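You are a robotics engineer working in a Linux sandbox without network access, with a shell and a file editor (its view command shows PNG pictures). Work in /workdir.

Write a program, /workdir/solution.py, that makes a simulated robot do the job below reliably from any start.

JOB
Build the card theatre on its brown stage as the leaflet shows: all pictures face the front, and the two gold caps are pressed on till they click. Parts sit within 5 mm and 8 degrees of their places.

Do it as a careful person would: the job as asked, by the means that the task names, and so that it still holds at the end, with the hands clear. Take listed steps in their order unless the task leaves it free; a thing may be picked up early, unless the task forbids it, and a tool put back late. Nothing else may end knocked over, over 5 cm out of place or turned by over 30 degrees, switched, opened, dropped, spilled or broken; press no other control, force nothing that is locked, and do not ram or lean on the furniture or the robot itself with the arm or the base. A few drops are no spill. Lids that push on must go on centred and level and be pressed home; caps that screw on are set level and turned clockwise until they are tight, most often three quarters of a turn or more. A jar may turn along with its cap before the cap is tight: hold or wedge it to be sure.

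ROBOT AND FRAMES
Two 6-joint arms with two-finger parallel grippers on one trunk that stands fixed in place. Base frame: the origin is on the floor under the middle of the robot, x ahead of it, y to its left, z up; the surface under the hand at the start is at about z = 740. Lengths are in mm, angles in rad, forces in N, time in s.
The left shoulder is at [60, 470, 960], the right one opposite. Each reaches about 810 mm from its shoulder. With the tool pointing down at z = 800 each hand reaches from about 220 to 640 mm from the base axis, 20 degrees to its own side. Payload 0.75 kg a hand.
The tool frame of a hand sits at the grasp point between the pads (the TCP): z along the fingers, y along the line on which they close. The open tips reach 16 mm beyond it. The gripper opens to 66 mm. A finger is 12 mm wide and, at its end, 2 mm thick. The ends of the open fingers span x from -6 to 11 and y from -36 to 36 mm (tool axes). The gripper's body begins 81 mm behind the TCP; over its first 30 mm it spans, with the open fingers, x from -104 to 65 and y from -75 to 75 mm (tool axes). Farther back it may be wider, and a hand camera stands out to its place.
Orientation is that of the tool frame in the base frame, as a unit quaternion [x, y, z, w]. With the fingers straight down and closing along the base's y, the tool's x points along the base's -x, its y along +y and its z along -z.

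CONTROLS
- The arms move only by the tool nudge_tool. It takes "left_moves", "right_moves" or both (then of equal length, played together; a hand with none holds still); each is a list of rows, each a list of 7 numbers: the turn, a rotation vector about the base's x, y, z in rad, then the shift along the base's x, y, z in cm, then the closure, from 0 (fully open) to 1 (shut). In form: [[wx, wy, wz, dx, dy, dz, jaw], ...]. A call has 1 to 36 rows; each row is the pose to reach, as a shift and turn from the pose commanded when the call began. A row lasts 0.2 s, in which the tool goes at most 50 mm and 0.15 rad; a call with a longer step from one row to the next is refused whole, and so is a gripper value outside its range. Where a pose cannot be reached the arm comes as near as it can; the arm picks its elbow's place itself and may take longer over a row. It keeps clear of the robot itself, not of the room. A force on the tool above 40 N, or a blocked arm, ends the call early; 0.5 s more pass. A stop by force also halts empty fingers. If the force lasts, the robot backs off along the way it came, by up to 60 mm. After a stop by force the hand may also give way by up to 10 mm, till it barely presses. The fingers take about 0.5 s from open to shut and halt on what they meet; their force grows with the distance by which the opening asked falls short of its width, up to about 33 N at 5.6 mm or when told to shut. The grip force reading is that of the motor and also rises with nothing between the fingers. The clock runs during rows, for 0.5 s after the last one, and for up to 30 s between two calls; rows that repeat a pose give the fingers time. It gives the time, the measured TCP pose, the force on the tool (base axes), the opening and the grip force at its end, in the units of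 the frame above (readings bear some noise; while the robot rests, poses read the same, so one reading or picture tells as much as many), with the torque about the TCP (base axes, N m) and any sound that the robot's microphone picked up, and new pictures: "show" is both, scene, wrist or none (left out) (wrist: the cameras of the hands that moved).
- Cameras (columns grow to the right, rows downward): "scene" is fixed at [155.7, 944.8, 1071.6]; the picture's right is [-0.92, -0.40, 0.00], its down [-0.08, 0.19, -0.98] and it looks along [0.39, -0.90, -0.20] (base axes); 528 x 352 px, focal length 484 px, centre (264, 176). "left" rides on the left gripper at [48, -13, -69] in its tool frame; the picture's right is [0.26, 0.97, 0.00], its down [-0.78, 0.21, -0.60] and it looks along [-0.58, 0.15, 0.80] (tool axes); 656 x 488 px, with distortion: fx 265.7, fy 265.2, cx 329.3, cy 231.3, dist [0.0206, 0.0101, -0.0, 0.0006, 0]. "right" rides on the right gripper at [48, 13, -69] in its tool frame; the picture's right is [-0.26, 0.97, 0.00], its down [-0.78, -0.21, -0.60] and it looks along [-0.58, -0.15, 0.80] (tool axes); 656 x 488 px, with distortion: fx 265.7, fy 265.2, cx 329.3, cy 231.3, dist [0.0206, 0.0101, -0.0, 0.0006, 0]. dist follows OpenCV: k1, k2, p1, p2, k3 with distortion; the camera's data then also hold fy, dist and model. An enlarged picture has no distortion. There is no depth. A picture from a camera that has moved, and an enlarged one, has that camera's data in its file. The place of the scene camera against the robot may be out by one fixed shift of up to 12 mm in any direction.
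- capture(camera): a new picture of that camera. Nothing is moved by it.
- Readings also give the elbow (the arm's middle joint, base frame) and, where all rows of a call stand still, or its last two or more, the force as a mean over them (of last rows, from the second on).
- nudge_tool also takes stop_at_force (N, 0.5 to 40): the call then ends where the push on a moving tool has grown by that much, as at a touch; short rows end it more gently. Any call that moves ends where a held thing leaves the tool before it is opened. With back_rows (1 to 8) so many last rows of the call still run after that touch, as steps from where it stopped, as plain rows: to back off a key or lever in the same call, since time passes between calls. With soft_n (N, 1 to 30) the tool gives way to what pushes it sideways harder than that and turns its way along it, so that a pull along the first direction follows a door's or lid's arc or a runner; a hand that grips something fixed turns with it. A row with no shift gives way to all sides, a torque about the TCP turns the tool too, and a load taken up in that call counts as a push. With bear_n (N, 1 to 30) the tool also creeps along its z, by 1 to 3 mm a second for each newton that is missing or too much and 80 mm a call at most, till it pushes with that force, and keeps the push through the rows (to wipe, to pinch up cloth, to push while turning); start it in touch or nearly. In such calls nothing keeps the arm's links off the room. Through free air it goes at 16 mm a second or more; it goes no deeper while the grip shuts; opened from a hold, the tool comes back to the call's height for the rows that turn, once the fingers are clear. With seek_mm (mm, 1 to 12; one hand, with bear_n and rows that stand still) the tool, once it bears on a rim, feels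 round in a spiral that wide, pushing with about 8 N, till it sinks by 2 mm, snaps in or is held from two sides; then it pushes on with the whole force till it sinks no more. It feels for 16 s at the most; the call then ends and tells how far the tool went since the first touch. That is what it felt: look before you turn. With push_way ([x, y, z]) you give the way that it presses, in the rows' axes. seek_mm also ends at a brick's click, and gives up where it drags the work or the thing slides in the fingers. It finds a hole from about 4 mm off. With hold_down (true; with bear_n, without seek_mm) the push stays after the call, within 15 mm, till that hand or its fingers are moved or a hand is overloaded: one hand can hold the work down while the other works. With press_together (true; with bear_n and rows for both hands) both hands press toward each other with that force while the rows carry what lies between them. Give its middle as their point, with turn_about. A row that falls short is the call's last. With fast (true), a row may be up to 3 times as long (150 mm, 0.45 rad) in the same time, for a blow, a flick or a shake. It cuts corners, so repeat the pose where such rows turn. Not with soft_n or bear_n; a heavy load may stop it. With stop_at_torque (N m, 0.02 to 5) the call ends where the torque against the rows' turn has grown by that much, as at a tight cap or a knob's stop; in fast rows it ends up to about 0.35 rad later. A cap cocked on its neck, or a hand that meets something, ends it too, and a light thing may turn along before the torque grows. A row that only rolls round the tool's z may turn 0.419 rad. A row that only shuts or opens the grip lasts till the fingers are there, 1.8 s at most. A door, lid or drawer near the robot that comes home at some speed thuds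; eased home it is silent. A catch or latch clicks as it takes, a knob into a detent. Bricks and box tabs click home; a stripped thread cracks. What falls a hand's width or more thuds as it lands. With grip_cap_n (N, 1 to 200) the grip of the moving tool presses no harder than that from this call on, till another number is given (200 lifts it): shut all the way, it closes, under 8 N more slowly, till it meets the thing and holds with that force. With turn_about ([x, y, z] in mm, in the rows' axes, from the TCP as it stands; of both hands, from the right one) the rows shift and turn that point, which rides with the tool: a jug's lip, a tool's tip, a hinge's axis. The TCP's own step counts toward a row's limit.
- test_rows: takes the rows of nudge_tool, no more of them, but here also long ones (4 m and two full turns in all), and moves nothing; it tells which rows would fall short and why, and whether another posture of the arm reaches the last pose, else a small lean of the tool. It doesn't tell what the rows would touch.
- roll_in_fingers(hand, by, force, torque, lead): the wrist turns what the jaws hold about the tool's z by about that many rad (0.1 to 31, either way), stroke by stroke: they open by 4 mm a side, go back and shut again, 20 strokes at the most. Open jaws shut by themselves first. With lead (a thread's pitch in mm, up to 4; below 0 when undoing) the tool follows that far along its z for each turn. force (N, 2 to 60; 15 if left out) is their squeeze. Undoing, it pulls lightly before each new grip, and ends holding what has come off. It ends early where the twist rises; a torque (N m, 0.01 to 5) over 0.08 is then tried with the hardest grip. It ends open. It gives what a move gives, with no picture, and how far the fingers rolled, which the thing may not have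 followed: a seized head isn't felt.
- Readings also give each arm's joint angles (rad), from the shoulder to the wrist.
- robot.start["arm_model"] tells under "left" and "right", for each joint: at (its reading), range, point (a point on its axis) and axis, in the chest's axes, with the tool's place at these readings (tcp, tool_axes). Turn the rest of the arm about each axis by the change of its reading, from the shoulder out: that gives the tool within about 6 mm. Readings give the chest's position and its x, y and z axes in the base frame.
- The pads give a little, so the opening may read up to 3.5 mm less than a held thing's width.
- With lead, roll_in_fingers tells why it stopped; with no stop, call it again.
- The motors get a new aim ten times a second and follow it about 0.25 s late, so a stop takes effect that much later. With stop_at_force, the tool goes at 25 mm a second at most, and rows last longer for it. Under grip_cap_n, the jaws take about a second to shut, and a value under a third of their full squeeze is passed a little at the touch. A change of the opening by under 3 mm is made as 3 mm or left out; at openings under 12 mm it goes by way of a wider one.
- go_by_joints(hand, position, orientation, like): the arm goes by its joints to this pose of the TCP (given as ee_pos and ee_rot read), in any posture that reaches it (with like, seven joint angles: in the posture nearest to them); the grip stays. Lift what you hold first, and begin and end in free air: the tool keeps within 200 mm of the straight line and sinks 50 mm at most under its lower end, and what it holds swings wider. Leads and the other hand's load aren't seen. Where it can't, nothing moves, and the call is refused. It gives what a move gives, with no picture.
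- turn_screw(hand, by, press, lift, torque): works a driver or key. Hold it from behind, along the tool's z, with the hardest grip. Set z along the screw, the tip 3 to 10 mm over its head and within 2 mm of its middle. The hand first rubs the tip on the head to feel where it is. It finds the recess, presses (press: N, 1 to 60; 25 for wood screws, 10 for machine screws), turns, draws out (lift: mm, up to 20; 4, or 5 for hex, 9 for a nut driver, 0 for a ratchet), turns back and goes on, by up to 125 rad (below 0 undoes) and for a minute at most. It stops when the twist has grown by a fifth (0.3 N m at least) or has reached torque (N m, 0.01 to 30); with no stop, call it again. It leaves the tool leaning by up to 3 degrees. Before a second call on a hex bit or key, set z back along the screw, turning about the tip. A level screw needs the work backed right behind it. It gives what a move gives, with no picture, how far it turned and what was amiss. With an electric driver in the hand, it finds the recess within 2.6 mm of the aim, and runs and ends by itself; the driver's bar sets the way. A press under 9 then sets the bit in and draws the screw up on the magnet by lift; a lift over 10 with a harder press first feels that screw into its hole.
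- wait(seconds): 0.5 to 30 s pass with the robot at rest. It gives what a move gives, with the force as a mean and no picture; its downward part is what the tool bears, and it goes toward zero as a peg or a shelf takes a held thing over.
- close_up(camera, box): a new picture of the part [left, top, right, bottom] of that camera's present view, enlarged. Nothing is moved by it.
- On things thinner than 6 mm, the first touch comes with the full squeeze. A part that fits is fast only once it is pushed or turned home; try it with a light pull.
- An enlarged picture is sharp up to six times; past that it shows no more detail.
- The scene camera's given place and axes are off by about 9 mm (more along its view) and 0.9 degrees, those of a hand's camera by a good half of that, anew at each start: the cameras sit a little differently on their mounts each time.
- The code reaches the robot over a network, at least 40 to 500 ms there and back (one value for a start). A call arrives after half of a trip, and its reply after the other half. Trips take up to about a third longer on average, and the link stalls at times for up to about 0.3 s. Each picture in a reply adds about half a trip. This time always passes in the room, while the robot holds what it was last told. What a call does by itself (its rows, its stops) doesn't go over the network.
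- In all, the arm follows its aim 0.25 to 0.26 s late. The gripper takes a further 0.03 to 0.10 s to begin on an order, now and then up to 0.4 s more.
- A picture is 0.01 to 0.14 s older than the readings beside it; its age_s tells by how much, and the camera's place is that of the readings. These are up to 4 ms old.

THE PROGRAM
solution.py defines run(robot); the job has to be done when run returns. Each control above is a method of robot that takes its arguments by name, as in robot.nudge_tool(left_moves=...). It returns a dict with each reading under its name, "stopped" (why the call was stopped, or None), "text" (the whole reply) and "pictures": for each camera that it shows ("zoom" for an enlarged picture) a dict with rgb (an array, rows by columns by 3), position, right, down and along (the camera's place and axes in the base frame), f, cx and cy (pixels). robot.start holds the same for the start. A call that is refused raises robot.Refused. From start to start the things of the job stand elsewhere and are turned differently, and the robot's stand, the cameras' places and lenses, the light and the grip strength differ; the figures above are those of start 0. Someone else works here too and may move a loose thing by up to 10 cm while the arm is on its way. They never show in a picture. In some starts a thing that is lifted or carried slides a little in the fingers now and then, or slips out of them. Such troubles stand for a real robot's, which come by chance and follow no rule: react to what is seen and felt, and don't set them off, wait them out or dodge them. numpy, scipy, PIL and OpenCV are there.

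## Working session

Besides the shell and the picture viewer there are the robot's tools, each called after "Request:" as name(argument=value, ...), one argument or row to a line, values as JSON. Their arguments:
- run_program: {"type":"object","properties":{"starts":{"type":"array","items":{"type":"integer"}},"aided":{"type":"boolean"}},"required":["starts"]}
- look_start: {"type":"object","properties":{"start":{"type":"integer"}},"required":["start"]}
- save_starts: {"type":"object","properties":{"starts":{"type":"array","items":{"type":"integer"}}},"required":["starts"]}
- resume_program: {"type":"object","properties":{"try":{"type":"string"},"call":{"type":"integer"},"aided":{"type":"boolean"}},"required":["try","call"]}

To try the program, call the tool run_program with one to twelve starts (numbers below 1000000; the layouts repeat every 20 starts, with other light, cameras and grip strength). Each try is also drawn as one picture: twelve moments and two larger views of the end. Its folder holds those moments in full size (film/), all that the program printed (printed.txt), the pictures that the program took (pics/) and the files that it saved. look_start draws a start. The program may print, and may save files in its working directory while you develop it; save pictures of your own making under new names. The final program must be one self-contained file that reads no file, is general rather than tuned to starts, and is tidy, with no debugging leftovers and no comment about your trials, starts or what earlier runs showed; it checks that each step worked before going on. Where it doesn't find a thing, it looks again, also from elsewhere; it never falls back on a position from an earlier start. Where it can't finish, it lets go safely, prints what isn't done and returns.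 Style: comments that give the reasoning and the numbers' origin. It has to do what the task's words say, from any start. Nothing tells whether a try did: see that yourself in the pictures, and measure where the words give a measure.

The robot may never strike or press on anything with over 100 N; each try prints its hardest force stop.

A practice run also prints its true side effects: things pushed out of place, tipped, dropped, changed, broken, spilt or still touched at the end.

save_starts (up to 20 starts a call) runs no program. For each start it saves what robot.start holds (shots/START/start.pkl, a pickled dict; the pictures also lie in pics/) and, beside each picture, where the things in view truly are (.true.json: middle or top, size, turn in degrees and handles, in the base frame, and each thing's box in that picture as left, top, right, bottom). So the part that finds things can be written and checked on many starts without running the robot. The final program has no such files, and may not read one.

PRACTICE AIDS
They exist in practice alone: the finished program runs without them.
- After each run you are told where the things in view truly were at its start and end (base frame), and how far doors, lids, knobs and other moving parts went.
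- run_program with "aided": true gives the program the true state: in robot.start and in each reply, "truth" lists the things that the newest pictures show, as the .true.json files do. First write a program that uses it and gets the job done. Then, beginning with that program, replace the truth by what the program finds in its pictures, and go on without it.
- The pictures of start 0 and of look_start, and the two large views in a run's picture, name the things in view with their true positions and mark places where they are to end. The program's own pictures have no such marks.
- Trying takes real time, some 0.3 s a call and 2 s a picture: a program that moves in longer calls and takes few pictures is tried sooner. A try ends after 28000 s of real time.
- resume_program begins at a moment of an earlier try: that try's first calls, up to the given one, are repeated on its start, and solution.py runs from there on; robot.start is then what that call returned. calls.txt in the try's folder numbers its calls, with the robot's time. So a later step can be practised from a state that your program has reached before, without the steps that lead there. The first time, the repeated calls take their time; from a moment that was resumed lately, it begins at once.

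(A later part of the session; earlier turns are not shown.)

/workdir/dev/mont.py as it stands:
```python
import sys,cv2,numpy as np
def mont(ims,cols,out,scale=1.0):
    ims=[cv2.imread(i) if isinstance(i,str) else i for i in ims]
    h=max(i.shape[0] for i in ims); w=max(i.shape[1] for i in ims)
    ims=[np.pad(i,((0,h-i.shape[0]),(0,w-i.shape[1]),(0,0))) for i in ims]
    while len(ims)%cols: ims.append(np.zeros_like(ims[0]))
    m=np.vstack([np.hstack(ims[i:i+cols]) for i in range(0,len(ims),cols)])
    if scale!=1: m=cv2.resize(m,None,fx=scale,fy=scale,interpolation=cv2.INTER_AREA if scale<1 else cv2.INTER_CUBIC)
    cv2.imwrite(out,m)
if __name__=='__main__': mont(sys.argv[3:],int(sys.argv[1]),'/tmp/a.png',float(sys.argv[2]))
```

```bash
cd /workdir && ls -la . src dev runs && cat src/10_geometry.py
```

```text
.:
total 44
drwxr-xr-x  8 agent agent 4096 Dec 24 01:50 .
drwxr-xr-x 22 root  root  4096 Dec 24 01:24 ..
drwxr-xr-x  2 agent agent 4096 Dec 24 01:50 dev
drwxr-xr-x  2 agent agent 4096 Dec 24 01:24 pics
drwxr-xr-x 13 agent agent 4096 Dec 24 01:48 runs
drwxr-xr-x 22 agent agent 4096 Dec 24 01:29 shots
-rw-r--r--  1 agent agent 4343 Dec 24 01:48 solution.py
drwxr-xr-x  2 agent agent 4096 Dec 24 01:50 src
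drwxr-xr-x  3 agent agent 4096 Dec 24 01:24 start0

dev:
total 40
drwxr-xr-x 2 agent agent 4096 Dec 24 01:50 .
drwxr-xr-x 8 agent agent 4096 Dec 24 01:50 ..
-rw-r--r-- 1 agent agent 1365 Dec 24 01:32 e0.py
-rw-r--r-- 1 agent agent 3131 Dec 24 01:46 fitfinger.py
-rw-r--r-- 1 agent agent 3912 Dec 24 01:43 kin.py
-rw-r--r-- 1 agent agent 1167 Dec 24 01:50 lib.py
-rw-r--r-- 1 agent agent  636 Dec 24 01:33 mont.py
-rw-r--r-- 1 agent agent  415 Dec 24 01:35 showq.py
-rw-r--r-- 1 agent agent 4982 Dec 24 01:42 vis.py

runs:
total 52
drwxr-xr-x 13 agent agent 4096 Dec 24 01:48 .
drwxr-xr-x  8 agent agent 4096 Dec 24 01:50 ..
drwxr-xr-x  3 agent agent 4096 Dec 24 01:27 002_start1
drwxr-xr-x  4 agent agent 4096 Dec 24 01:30 004_start6
drwxr-xr-x  4 agent agent 4096 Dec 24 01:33 005_start6
drwxr-xr-x  4 agent agent 4096 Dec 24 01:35 006_start6
drwxr-xr-x  4 agent agent 4096 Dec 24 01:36 007_start6
drwxr-xr-x  4 agent agent 4096 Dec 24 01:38 008_start6
drwxr-xr-x  4 agent agent 4096 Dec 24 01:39 009_start9
drwxr-xr-x  4 agent agent 4096 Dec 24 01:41 010_start9
drwxr-xr-x  4 agent agent 4096 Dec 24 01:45 011_start6
drwxr-xr-x  4 agent agent 4096 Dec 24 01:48 012_start6
drwxr-xr-x  4 agent agent 4096 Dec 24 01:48 013_start6

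src:
total 32
drwxr-xr-x 2 agent agent  4096 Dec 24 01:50 .
drwxr-xr-x 8 agent agent  4096 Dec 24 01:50 ..
-rw-r--r-- 1 agent agent  3348 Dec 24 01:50 10_geometry.py
-rw-r--r-- 1 agent agent  7232 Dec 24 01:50 20_kit.py
-rw-r--r-- 1 agent agent 11996 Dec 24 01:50 30_vision.py
import cv2
import numpy as np
from scipy import ndimage
from scipy.spatial.transform import Rotation

DEG = np.pi / 180
EX, EY, EZ = np.eye(3)


# ----------------------------------------------------------------------------------------------
# Rigid motions: 4 x 4 matrices, lengths in mm
# ----------------------------------------------------------------------------------------------

def unit(v):
    v = np.asarray(v, float)
    return v / np.maximum(np.linalg.norm(v, axis=-1, keepdims=True), 1e-12)


def rot(vector):
    return cv2.Rodrigues(np.asarray(vector, float))[0]


def rotvec(matrix):
    return Rotation.from_matrix(matrix).as_rotvec()


def pose(position=(0, 0, 0), rotation=None):
    T = np.eye(4)
    T[:3, 3] = position
    if rotation is not None:
        T[:3, :3] = rotation
    return T


def inv(T):
    return pose(-T[:3, :3].T @ T[:3, 3], T[:3, :3].T)


def apply(T, points):
    return np.asarray(points, float) @ T[:3, :3].T + T[:3, 3]


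def moved(T, step):
    """T shifted by step[:3] and turned about its own origin by step[3:], both in outer axes."""
    return pose(T[:3, 3] + step[:3], rot(step[3:]) @ T[:3, :3])


def step_between(A, B):
    """The step for which moved(A, step) is B."""
    return np.r_[B[:3, 3] - A[:3, 3], rotvec(B[:3, :3] @ A[:3, :3].T)]


def shifted(T, shift):
    return pose(T[:3, 3] + shift, T[:3, :3])


def turn_about(point, vector):
    R = rot(vector)
    return pose(point - R @ point, R)


# ----------------------------------------------------------------------------------------------
# The arm's kinematics. The lengths are those of robot.start["arm_model"] with all joints at zero.
# ----------------------------------------------------------------------------------------------

UPPER_ARM = np.array([59.56, 0, 300.0])
UPPER_LENGTH = np.linalg.norm(UPPER_ARM)
STRAIGHT_ELBOW = np.arctan2(UPPER_ARM[0], UPPER_ARM[2])
FOREARM = 300.0
WRIST_TO_TCP = 199.74
FINGERS_DOWN = np.diag([-1.0, 1, -1])


def rot_y(a):
    c, s = np.cos(a), np.sin(a)
    return np.array([[c, 0, s], [0, 1, 0], [-s, 0, c]])


def rot_z(a):
    c, s = np.cos(a), np.sin(a)
    return np.array([[c, -s, 0], [s, c, 0], [0, 0, 1]])


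def arm_points(shoulder, q):
    """Elbow, wrist and tool pose for six joint angles."""
    R = rot_z(q[0]) @ rot_y(q[1])
    elbow = shoulder + R @ UPPER_ARM
    R = R @ rot_y(q[2])
    wrist = elbow + FOREARM * R[:, 2]
    R = R @ rot_z(q[3]) @ rot_y(q[4]) @ rot_z(q[5])
    return elbow, wrist, pose(wrist + WRIST_TO_TCP * R[:, 2], R)


def forward(shoulder, q):
    return arm_points(shoulder, q)[2]


def inverse(shoulder, T):
    """Joint angles with the elbow up; beyond the arm's reach, those of the straight arm."""
    w = T[:3, 3] - WRIST_TO_TCP * T[:3, 2] - shoulder
    bend = np.arccos(np.clip((w @ w - UPPER_LENGTH ** 2 - FOREARM ** 2) / (2 * UPPER_LENGTH * FOREARM), -1, 1))
    upper = np.arctan2(np.hypot(w[0], w[1]), w[2]) - np.arctan2(FOREARM * np.sin(bend),
                                                                UPPER_LENGTH + FOREARM * np.cos(bend))
    waist = np.arctan2(w[1], w[0])
    M = (rot_z(waist) @ rot_y(upper + bend)).T @ T[:3, :3]
    return np.array([waist, upper - STRAIGHT_ELBOW, bend + STRAIGHT_ELBOW, np.arctan2(M[1, 2], M[0, 2]),
                     np.arccos(np.clip(M[2, 2], -1, 1)), np.arctan2(M[2, 1], -M[2, 0])])
```

```bash
cd /workdir && cat src/20_kit.py src/30_vision.py && cat dev/lib.py dev/kin.py
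```

```text
# ----------------------------------------------------------------------------------------------
# The kit. Its frame has the origin in the middle of the mat's top, x toward the stage's back, y to
# the left and z up. All sizes are measured in pictures against the mat's 50 mm grid.
# ----------------------------------------------------------------------------------------------

MAT, GRID, PINE, WALNUT, SHADE = (135, 145, 152), (235, 238, 235), (245, 220, 160), (160, 115, 75), (45, 30, 20)
STAGE_TOP, APRON_TOP, RACK_TOP = 18.0, 10.0, 14.0
STAGE_ROWS = -33.2 + 21.2 * np.arange(7)
RACK_ROWS = -110.0 + 55 * np.arange(5)
# Solid blocks as (x from, x to, y from, y to, top): stage, apron, two racks and the stage's four cleats.
STAGE = (-45, 105, -110, 110, STAGE_TOP)
APRON = (-75, -45, -110, 110, APRON_TOP)
RACKS = [(-126, 126, 157, 387, RACK_TOP), (-126, 126, -387, -157, RACK_TOP)]
CLEATS = [(-83, -76, -17, 17, 9), (106, 113, -17, 17, 9), (-2, 32, 111, 118, 9), (-2, 32, -118, -111, 9)]
BLOCKS = [STAGE, APRON] + RACKS + CLEATS
PEGS = [np.array([-60.0, 35, 18]), np.array([-60.0, -35, 18])]
# A slot is flanked by two stripes of colour: row, middle, length, colour.
MARKS = [(0, 81, 30.5, (245, 80, 70)), (0, -81, 30.5, (245, 80, 70)), (1, 0, 101, (105, 175, 250)),
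         (2, -30, 17, (200, 240, 110)), (2, 22.4, 21, (255, 230, 100)), (3, 58.7, 34.6, (120, 220, 90)),
         (3, -58.7, 34.6, (120, 220, 90)), (4, 0, 81, (80, 235, 215)), (5, -58.6, 22.6, (255, 165, 90)),
         (5, -8, 28.7, (250, 250, 250)), (5, 50.7, 22.4, (255, 180, 225)), (6, 0, 162, (220, 240, 252))]
STRIPE = (2.7, 6.55)
SEAM = 2.15


class Edges:
    """Points on edges that a camera can find.

    point, along: where the edge is and its direction; inward: toward the side that has the colour
    inner; outer: the other side's colour (NaN if it can be anything); width: 0 for a step, else the
    width of a line of the colour inner; face, hidden: normals of faces that have to look toward and away
    from the camera for the edge to appear so (0 for none).
    """
    FIELDS = ("point", "along", "inward", "inner", "outer", "width", "face", "hidden")

    def __init__(self, parts):
        for i, name in enumerate(self.FIELDS):
            setattr(self, name, np.concatenate([part[i] for part in parts]))

    @staticmethod
    def line(a, b, inward, inner, outer=None, width=0.0, face=(0, 0, 0), hidden=(0, 0, 0), spacing=2.5, trim=0.7):
        a, b = np.asarray(a, float), np.asarray(b, float)
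        length = np.linalg.norm(b - a)
        n = max(1, int((length - 2 * trim) / spacing))
        at = trim + (length - 2 * trim) * (np.arange(n) + 0.5) / n
        outer = [np.nan] * 3 if outer is None else outer
        rest = [np.tile(np.asarray(v, float), (n, 1)) for v in (unit(b - a), inward, inner, outer, face, hidden)]
        return [a + at[:, None] * unit(b - a), *rest[:4], np.full(n, width), *rest[4:]]

    def pick(self, which):
        return Edges([[getattr(self, name)[which] for name in self.FIELDS]])


def kit_edges():
    line, parts = Edges.line, []
    for x in range(-150, 151, 50):
        parts.append(line((x, -385, 0), (x, 385, 0), EX, GRID, MAT, 1.0, spacing=4))
    for y in range(-375, 376, 50):
        parts.append(line((-155, y, 0), (155, y, 0), EY, GRID, MAT, 1.0))
    for row, y, length, colour in MARKS:
        x, y0, y1, z = STAGE_ROWS[row], y - length / 2, y + length / 2, STAGE_TOP
        for s in (-1, 1):
            near, far = x + s * STRIPE[0], x + s * STRIPE[1]
            parts.append(line((far, y0, z), (far, y1, z), -s * EX, colour, WALNUT))
            parts.append(line((near, y0, z), (near, y1, z), s * EX, colour, SHADE, spacing=5))
            parts.append(line((near, y0, z), (far, y0, z), EY, colour, WALNUT, spacing=0.8, trim=1.0))
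            parts.append(line((near, y1, z), (far, y1, z), -EY, colour, WALNUT, spacing=0.8, trim=1.0))
    for row, x in enumerate(STAGE_ROWS):
        ends = [-110] + sorted(y + s * (n / 2 + 3) for r, y, n, _ in MARKS if r == row for s in (-1, 1)) + [110]
        for y0, y1 in zip(ends[::2], ends[1::2]):
            for s in (-SEAM, SEAM):
                parts.append(line((x + s, y0, STAGE_TOP), (x + s, y1, STAGE_TOP), EX, SHADE, WALNUT, 0.6, spacing=6))
    for block in [STAGE, APRON] + RACKS:
        x0, x1, y0, y1, z = block
        wood = PINE if block in RACKS else WALNUT
        for a, b, out in (((x0, y0), (x0, y1), -EX), ((x1, y0), (x1, y1), EX),
                          ((x0, y0), (x1, y0), -EY), ((x0, y1), (x1, y1), EY)):
            if a[0] == b[0] == STAGE[0]:
                continue
            parts.append(line((*a, z), (*b, z), -out, wood, MAT, hidden=out))
            parts.append(line((*a, z), (*b, z), -out, wood, np.multiply(wood, 0.6), face=out))
    for x0, x1, y0, y1, z in RACKS:
        for x in RACK_ROWS:
            for s in (-SEAM, SEAM):
                parts.append(line((x + s, y0, z), (x + s, y1, z), EX, (190, 150, 80), PINE, 0.6, spacing=5))
    return Edges(parts)


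def kit_colours():
    """Points on the kit's upper faces with their colours, for finding it roughly."""
    points, colours = [], []
    for x in np.arange(-152, 160, 16.0):
        for y in np.arange(-216, 220, 16.0):
            under = [b for b in BLOCKS if b[0] < x < b[1] and b[2] < y < b[3]]
            if not any(abs(x - STAGE_ROWS[r]) < 8 and abs(y - m) < n / 2 + 2 for r, m, n, _ in MARKS):
                points.append((x, y, under[0][4] if under else 0))
                colours.append(MAT if not under else WALNUT if under[0] in (STAGE, APRON) else PINE)
    for row, middle, length, colour in MARKS:
        for y in np.linspace(3 - length / 2, length / 2 - 3, int(length / 8) + 1):
            for s in (-1, 1):
                points.append((STAGE_ROWS[row] + s * np.mean(STRIPE), middle + y, STAGE_TOP))
                colours.append(0.7 * np.array(colour) + 0.3 * np.array(WALNUT))
    return np.array(points), np.array(colours, float)


KIT_EDGES = kit_edges()
KIT_POINTS, KIT_COLOURS = kit_colours()

# The finger, measured from its outline at three openings: its end lies 16 mm beyond the TCP, spans x from
# -1.4 to 8.6 mm and is 1.6 mm thick; the slopes are per mm behind the end. The pads meet at their ends.
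FINGER_END = 16.0
PINCH = np.array([3.6, 0, FINGER_END])
PAD_SLOPE = 0.0914


def finger_corner(side, gap, near, outside, back):
    """A corner of one finger's cross-section, so far back from its end, in the tool frame."""
    x = 8.57 + 0.214 * back if near else -1.4 - 0.3415 * back
    y = gap / 2 + (1.62 + 0.405 * back if outside else PAD_SLOPE * back)
    return np.array([x, side * y, FINGER_END - back])


def finger_edges(gap):
    parts, dark, light = [], (30, 30, 30), (190, 180, 160)
    for s in (-1, 1):
        middle = np.mean([finger_corner(s, gap, n, o, b) for n in (0, 1) for o in (0, 1) for b in (0, 12)], 0)
        for a, b in (((1, 1, 3), (1, 1, 38)), ((0, 0, 2), (0, 0, 38)), ((0, 0, 0), (1, 0, 0))):
            a, b = finger_corner(s, gap, *a), finger_corner(s, gap, *b)
            inward = middle - a - unit(b - a) * ((middle - a) @ unit(b - a))
            parts.append(Edges.line(a, b, unit(inward), dark, light, spacing=1.0))
    return Edges(parts)


# ----------------------------------------------------------------------------------------------
# Pictures: fitting known shapes to edges
# ----------------------------------------------------------------------------------------------

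class View:
    """One picture with its lens. `place` is the camera's pose in the kit's frame, once that is known."""

    def __init__(self, picture):
        self.rgb = picture["rgb"].astype(np.float32)
        self.f = np.array([picture["f"], picture.get("fy", picture["f"])])
        self.centre = np.array([picture["cx"], picture["cy"]]) - 0.5
        self.dist = np.array(picture.get("dist", np.zeros(5)), float)
        self.size = np.array(self.rgb.shape[1::-1])
        self.place = np.eye(4)
        self.blind = np.zeros(self.rgb.shape[:2], np.uint8)

    def project(self, points):
        """Pixels of points given in the camera's frame."""
        z = np.maximum(points[..., 2], 1e-3)
        x, y = np.clip(points[..., 0] / z, -9, 9), np.clip(points[..., 1] / z, -9, 9)
        k1, k2, p1, p2, k3 = self.dist
        r2 = np.minimum(x * x + y * y, 3)
        g = 1 + r2 * (k1 + r2 * (k2 + r2 * k3))
        bent = np.stack([x * g + 2 * p1 * x * y + p2 * (r2 + 2 * x * x),
                         y * g + p1 * (r2 + 2 * y * y) + 2 * p2 * x * y], -1)
        return bent * self.f + self.centre

    def pixels(self, points):
        return self.project(apply(inv(self.place), points))

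    def rays(self, pixels):
        flat = ((np.asarray(pixels, float) - self.centre) / self.f).reshape(-1, 1, 2)
        flat = cv2.undistortPoints(flat, np.eye(3), self.dist).reshape(-1, 2)
        return unit(np.c_[flat, np.ones(len(flat))]) @ self.place[:3, :3].T

    def shows(self, pixels, margin=4):
        inside = ((pixels > margin) & (pixels < self.size - 1 - margin)).all(-1)
        at = np.clip(pixels, 0, self.size - 1).astype(int)
        return inside & (self.blind[at[..., 1], at[..., 0]] == 0)

    def sample(self, pixels, image=None):
        pixels = pixels.astype(np.float32)
        return cv2.remap(self.rgb if image is None else image, pixels[..., 0], pixels[..., 1], cv2.INTER_LINEAR,
                         borderMode=cv2.BORDER_REPLICATE)

    def mask_fingers(self, mount, gap):
        """Mark the hand's own fingers, from 3 mm outside their outline, as a part that shows nothing."""
        for s in (-1, 1):
            corners = [finger_corner(s, gap, n, o, b) for n in (0, 1) for o in (0, 1) for b in range(0, 77, 4)]
            corners = np.array(corners + [(32, s * (gap / 2 + y), -48) for y in (6, 24)])
            corners[:, 1] = s * np.minimum(s * corners[:, 1], gap / 2 + 25)
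            hull = cv2.convexHull(np.clip(self.project(apply(inv(mount), corners)), -5000, 5000).astype(np.int32))
            cv2.fillConvexPoly(self.blind, hull, 1)
        self.blind = cv2.dilate(self.blind, np.ones((2 * int(self.f[0] / 65) + 1,) * 2, np.uint8))


def behind_blocks(eye, points, blocks=BLOCKS):
    """Which points of the kit's frame the kit's own blocks hide from the eye."""
    hidden = np.zeros(len(points), bool)
    way = eye - points
    way[np.abs(way) < 1e-9] = 1e-9
    for x0, x1, y0, y1, top in blocks:
        a, b = (np.array([x0, y0, -1]) - points) / way, (np.array([x1, y1, top - 0.3]) - points) / way
        hidden |= np.maximum(np.minimum(a, b).max(1), 0) < np.maximum(a, b).min(1)
    return hidden


class Search:
    """The edges of one body in one view: for each point, how edge-like the picture is across it."""
    PITCH = 0.5

    def __init__(self, view, edges, to_camera, reach):
        self.view = view
        eye = inv(to_camera)[:3, 3]
        sight = unit(eye - edges.point)
        cam = apply(to_camera, edges.point)
        at = view.project(cam)
        keep = (cam[:, 2] > 20) & view.shows(at)
        keep &= ((sight * edges.face).sum(1) >= 0.04 * np.abs(edges.face).max(1))
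        keep &= ((sight * edges.hidden).sum(1) <= 0)
        edges, cam, at = edges.pick(keep), cam[keep], at[keep]
        R = to_camera[:3, :3]
        along = view.project(cam + 0.1 * edges.along @ R.T) - at
        inward = view.project(cam + 0.1 * edges.inward @ R.T) - at
        normal = unit(along)[:, ::-1] * [1, -1]
        scale = (normal * inward).sum(1) / 0.1
        normal *= -np.sign(scale)[:, None]
        # Points that crowd within 3 px tell the same; lines much under a pixel wide flicker.
        key = np.c_[at // 3, np.round(normal * 1.4)].astype(int)
        keep = np.zeros(len(at), bool)
        keep[np.unique(key, axis=0, return_index=True)[1]] = True
        keep &= (edges.width == 0) | (edges.width * np.abs(scale) > 0.55)
        self.edges, self.at, self.normal, scale = edges.pick(keep), at[keep], normal[keep], np.abs(scale[keep])
        self.count = len(self.at)
        self.offsets, self.strength = np.zeros((self.count, 3)), np.zeros((self.count, 3))
        if self.count:
            self._find_peaks(reach, self.edges.width * scale)

    def _find_peaks(self, reach, widths):
        e, pad = self.edges, 14
        steps = np.arange(-int(reach / self.PITCH) - pad, int(reach / self.PITCH) + pad + 1) * self.PITCH
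        line = self.at[:, None] + steps[None, :, None] * self.normal[:, None]
        tangent = (self.normal[:, ::-1] * [1, -1])[:, None]
        colours = sum(self.view.sample(line + k * tangent) for k in (-1, 0, 1)) / 3
        slope = ndimage.gaussian_filter1d(colours, 1.6, axis=1, order=1) * 5
        size = np.linalg.norm(slope, axis=2)
        contrast = unit(np.nan_to_num(e.outer - e.inner))[:, None]
        score = size * np.clip(2.5 * (slope * contrast).sum(2) / (size + 1e-6) - 0.75, 0, 1)
        # Against an unknown background only the hue on the inner side can be tested.
        free = np.isnan(e.outer[:, 0])
        off_hue = np.linalg.norm(unit(colours + 25) - unit(e.inner + 25)[:, None], axis=2)
        inside, outside = np.roll(off_hue, 4, 1), np.roll(off_hue, -4, 1)
        score[free] = size[free]
        trust = np.where(free[:, None], np.exp(-(inside / 0.25) ** 2) * np.clip(1 + 15 * (outside - inside), 0.1, 1), 1)
        bright = ndimage.gaussian_filter1d(-(colours * contrast).sum(2), 1.6, axis=1)
        for lo, hi, k in ((0, 2, 4), (2, 4, 7), (4, 99, 12)):
            some = (widths > lo) & (widths <= hi)
            b = ndimage.gaussian_filter1d(bright[some], k / 5, axis=1)
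            left, right = b - np.roll(b, k, 1), b - np.roll(b, -k, 1)
            score[some] = left + right
            trust[some] = np.clip(4 * np.minimum(left, right) / (np.abs(left + right) + 1e-6) - 0.6, 0, 1)
        peak = (score > np.roll(score, 1, 1)) & (score >= np.roll(score, -1, 1)) & self.view.shows(line, 1)
        peak[:, :pad] = peak[:, -pad:] = False
        merit = np.where(peak, score * trust, 0)
        best = np.argsort(-merit, axis=1)[:, :3].clip(1, len(steps) - 2)
        before, top, after = (np.take_along_axis(score, best + k, 1) for k in (-1, 0, 1))
        fine = np.clip(0.5 * (before - after) / np.minimum(before - 2 * top + after, -1e-6), -1, 1)
        self.offsets = steps[best] + self.PITCH * fine
        # Grain and wood pattern reach a contrast of about 10 grey levels.
        merit = np.maximum(np.take_along_axis(merit, best, 1) - 10, 0)
        self.strength = merit / (merit + 20) * np.sqrt(merit / (merit[:, :1] + 1e-6))

    def misfit(self, to_camera, spread):
        """For each point: the distance in px to its likeliest edge, and how far to trust that."""
        now = ((self.view.project(apply(to_camera, self.edges.point)) - self.at) * self.normal).sum(1)
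        gaps = self.offsets - now[:, None]
        weights = self.strength / (1 + (gaps / (2 * spread)) ** 2) ** 2
        best = weights.argmax(1)[:, None]
        return np.take_along_axis(gaps, best, 1)[:, 0], np.take_along_axis(weights, best, 1)[:, 0]

    def slopes(self, camera, body):
        """How each point's offset changes with a step of the body, as moved() takes it."""
        points = apply(body, self.edges.point)
        cam = apply(inv(camera), points)
        at = self.view.project(cam)
        g = np.stack([((self.view.project(cam + 0.01 * camera[k, :3]) - at) * self.normal).sum(1) / 0.01
                      for k in range(3)], 1)
        return np.c_[g, np.cross(points - body[:3, 3], g)]


class Fit:
    """A body's pose fitted to its edges in some views.

    sights: (view, the camera's pose, edges); guess and firmness: the pose expected and the inverse of its
    covariance; reaches: how far to search in each round, in px of a picture that isn't enlarged.
    """

    def __init__(self, sights, guess, firmness, reaches, start=None):
        self.pose = guess if start is None else start
        for reach in reaches:
            searches = [(Search(view, edges, inv(camera) @ self.pose, reach * max(1, view.f[0] / 400)), camera)
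                        for view, camera, edges in sights]
            searches = [(s, camera) for s, camera in searches if s.count]
            for spread in np.geomspace(reach / 2, max(reach / 8, 0.35), 5):
                self.firmness, pull = firmness.copy(), firmness @ step_between(self.pose, guess)
                for s, camera in searches:
                    px = spread * max(1, s.view.f[0] / 500)
                    gap, weight = s.misfit(inv(camera) @ self.pose, px)
                    # Neighbouring points share their errors, so four of them count as one.
                    J, weight = s.slopes(camera, self.pose), weight / (4 * px ** 2)
                    self.firmness += J.T @ (J * weight[:, None])
                    pull += J.T @ (weight * gap)
                self.pose = moved(self.pose, np.linalg.solve(self.firmness, pull))
        self.searches, self.expected, self.found = searches, 0, 0
        for s, camera in searches:
            px = max(1, s.view.f[0] / 500)
            gap, weight = s.misfit(inv(camera) @ self.pose, px)
            s.hit = (np.abs(gap) < 0.9 * px) & (weight > 0.1)
            self.expected += s.count
            self.found += int(s.hit.sum())
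        self.share = self.found / max(self.expected, 1)


def colour_features(rgb):
    log = np.log(rgb + 20)
    return np.stack([log[..., 0] - log[..., 1], log[..., 1] - log[..., 2], 0.3 * log.mean(-1)], -1).astype(np.float32)


def likeness(view, features, kits):
    """How well the kit's colours match the picture, for each of many poses of it in the camera's frame."""
    wanted, out = colour_features(KIT_COLOURS), []
    for some in np.array_split(kits, len(kits) // 500 + 1):
        cam = np.einsum("nij,pj->npi", some[:, :3, :3], KIT_POINTS, optimize=True) + some[:, None, :3, 3]
        at = view.project(cam)
        seen = (view.shows(at, 0) & (cam[..., 2] > 20))[..., None]
        count = seen.sum(1, keepdims=True) + 1e-6
        a, b = view.sample(at, features) * seen, wanted * seen
        a, b = (a - a.sum(1, keepdims=True) / count) * seen, (b - b.sum(1, keepdims=True) / count) * seen
        match = (a * b).sum((1, 2)) / np.sqrt((a * a).sum((1, 2)) * (b * b).sum((1, 2)) + 1e-6)
        out.append(match * (count.ravel() / len(KIT_POINTS)) ** 0.3)
    return np.concatenate(out)


def match_colours(view, kit, spread, rng):
    """Improve a rough pose of the kit in the camera's frame by random search; spread is in the kit's axes."""
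    mean, root = np.zeros(6), np.diag(spread)
    px_per_mm = view.f[0] / np.linalg.norm(kit[:3, 3])
    for blur in (9, 9, 6, 6, 4, 4, 3, 3, 2, 2, 1.5, 1.5, 1.5, 1.5):
        features = colour_features(cv2.GaussianBlur(view.rgb, (0, 0), blur * px_per_mm))
        steps = mean + rng.standard_normal((400, 6)) @ root.T
        score = likeness(view, features, np.array([kit @ moved(np.eye(4), s) for s in steps]))
        best = steps[np.argsort(0.002 * ((steps / spread) ** 2).sum(1) - score)[:40]]
        root = np.linalg.cholesky((best - mean).T @ (best - mean) / len(best) + np.diag(spread * 0.02) ** 2)
        mean = best.mean(0)
    return kit @ moved(np.eye(4), mean)

import glob,json,pickle,os,sys,time
sys.path.insert(0,'/workdir/dev')
for _f in sorted(glob.glob('/workdir/src/*.py')): exec(compile(open(_f).read(),_f,'exec'))
from mont import mont
np.set_printoptions(precision=2,suppress=True,linewidth=200)
LAY=[(550,85),(450,-115),(600,-65),(600,35),(600,35),(500,-115),(500,-15),(450,-65),(500,-15),(400,-65),(500,85),(550,-65),(600,35),(500,-15),(500,85),(550,35),(550,-15),(450,35),(450,35),(400,-115)]
def loadpic(f):
    j=json.load(open(f.replace('.png','.json'))); j['rgb']=cv2.imread(f)[:,:,::-1].copy(); return j
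def campose(p):
    u,_,v=np.linalg.svd(np.array([p['right'],p['down'],p['along']]).T); return pose(p['position'],u@v)
def kitpose(s): return pose((*LAY[s%20],756))
def drawfit(fit,view,sc=2,im=None):
    if im is None: im=cv2.resize(view.rgb[:,:,::-1].astype(np.uint8),None,fx=sc,fy=sc,interpolation=cv2.INTER_CUBIC)
    for s,cam in fit.searches:
        if s.view is not view: continue
        at=view.project(apply(inv(cam)@fit.pose,s.edges.point))
        for p,h in zip(at,s.hit): cv2.circle(im,tuple((((p+.5)*sc-.5)*16).astype(int)),18,(0,170,0) if h else (255,0,255),-1,cv2.LINE_AA,4)
    return im
import numpy as np, cv2, pickle, time, os, sys
from scipy.spatial.transform import Rotation as Rot
np.set_printoptions(precision=2,suppress=True,linewidth=200)
def rv(v): return Rot.from_rotvec(v).as_matrix()
def lg(R): return Rot.from_matrix(R).as_rotvec()
def Rz(a): c,s=np.cos(a),np.sin(a); return np.array([[c,-s,0],[s,c,0],[0,0,1]])
def Ry(a): c,s=np.cos(a),np.sin(a); return np.array([[c,0,s],[0,1,0],[-s,0,c]])
def Rx(a): c,s=np.cos(a),np.sin(a); return np.array([[1,0,0],[0,c,-s],[0,s,c]])
D=np.pi/180
DOWN=np.diag([-1.,1,-1])
SH={'left':np.array([60,470,960.]),'right':np.array([60,-470,960.])}
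SG={'left':np.array([-1,1,1,-1,1,-1.]),'right':np.ones(6)}
UP=np.hypot(59.56,300); UA=np.arctan2(59.56,300)
def fk(side,q):
    R=Rz(q[0])@Ry(q[1]); p=SH[side]+R@[59.56,0,300]
    R=R@Ry(q[2]); p=p+R[:,2]*300
    R=R@Rz(q[3])@Ry(q[4])@Rz(q[5])
    return p+R[:,2]*199.74,R
def ik(side,p,R):
    w=np.asarray(p,float)-R[:,2]*199.74-SH[side]
    q0=np.arctan2(w[1],w[0]); r=np.hypot(w[0],w[1]); d=np.hypot(r,w[2])
    c=(d*d-UP*UP-9e4)/(2*UP*300)
    if c>1: return None
    e=np.arccos(c)
    a=np.arctan2(r,w[2])-np.arctan2(300*np.sin(e),UP+300*np.cos(e))
    q1=a-UA; q2=e+UA
    M=(Rz(q0)@Ry(q1+q2)).T@R
    q4=np.arccos(np.clip(M[2,2],-1,1)); q3=np.arctan2(M[1,2],M[0,2]); q5=np.arctan2(M[2,1],-M[2,0])
    return np.array([q0,q1,q2,q3,q4,q5])
def qread(side,r): return np.array(r[side+'_joint angles'])[[0,1,3,4,5,6]]*SG[side]
def pread(side,r): return np.array(r[side+'_ee_pos']),Rot.from_quat(r[side+'_ee_rot']).as_matrix()
class Arm:
    def __init__(s,robot,side,log):
        s.robot=robot; s.side=side; s.r=robot.start; s.log=log
        s.q=np.array(robot.start['arm_model'][side]['at'])[[0,1,3,4,5,6]]*SG[side]
        s.p,s.R=fk(side,s.q-[0,0.008,0.014,0,0,0])[0],DOWN; s.q=ik(side,s.p,s.R); s.jaw=0
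    def path(s,poses,jaw=None,tag='',**kw):
        if jaw is not None: s.jaw=jaw
        rows=[[*map(float,lg(R@s.R.T)),*map(float,(p-s.p)/10),s.jaw] for p,R in poses]
        s.r=s.robot.nudge_tool(**{s.side+'_moves':rows},**kw)
        s.p,s.R=poses[-1]; s.q=ik(s.side,s.p,s.R)
        s.log.append((s.side,tag,s.q,s.r))
        extra=[l for l in s.r['text'].split('\n') if not l.startswith(('t:','left_','right_','chest','left joints','right joints'))]
        if extra: print(extra)
        return s.r
    def qpath(s,qs,**kw): return s.path([fk(s.side,q) for q in qs],**kw)
    def goq(s,q,hold=0,**kw):
        n=1
        while True:
            P=[fk(s.side,s.q+(q-s.q)*k/n) for k in range(n+1)]
            if all(np.linalg.norm(a[0]-b[0])<45 and np.linalg.norm(lg(a[1]@b[1].T))<0.145 for a,b in zip(P,P[1:])): break
            n+=1
        return s.path(P[1:]+P[-1:]*hold,**kw)
    def go(s,p,R,**kw):
        p=np.array(p,float)
        while np.linalg.norm(p-R[:,2]*199.74-SH[s.side])>590:
            a=np.cross(R[:,2],p-SH[s.side]); R=rv(a/np.linalg.norm(a)*0.01)@R
        return s.goq(ik(s.side,p,R),**kw)
    def snap(s,tiles=0):
        r=s.robot.capture(camera=s.side); s.log.append((s.side,'pic',s.r,r))
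        for j in range(tiles):
            for i in range(tiles):
                r=s.robot.close_up(camera=s.side,box=[656*i//tiles,488*j//tiles,656*(i+1)//tiles,488*(j+1)//tiles]); s.log.append((s.side,'zoom',s.r,r))
    def zoom(s,box):
        r=s.robot.close_up(camera=s.side,box=box); s.log.append((s.side,'zoom',s.r,r))
def run(robot):
    log=[]
    try: main(robot,log)
    finally: pickle.dump(log,open('log.pkl','wb'))
def mount(side):
    s=1 if side=='left' else -1
    R=np.array([[.258*s,.966,0],[-.776,.207*s,-.596],[-.576,.154*s,.803]]).T; u,_,v=np.linalg.svd(R)
    return np.array([48,-13*s,-69.]),u@v
def look_at(side,c,t,up=(0,0,-1),pitch=28):
    c=np.array(c,float); z=np.array(t)-c; z/=np.linalg.norm(z); x=np.cross(z,up); x/=np.linalg.norm(x)
    Rc=np.array([x,np.cross(z,x),z]).T@Rx(-pitch*D)
    m,M=mount(side); R=Rc@M.T
    return c-R@m,R
```

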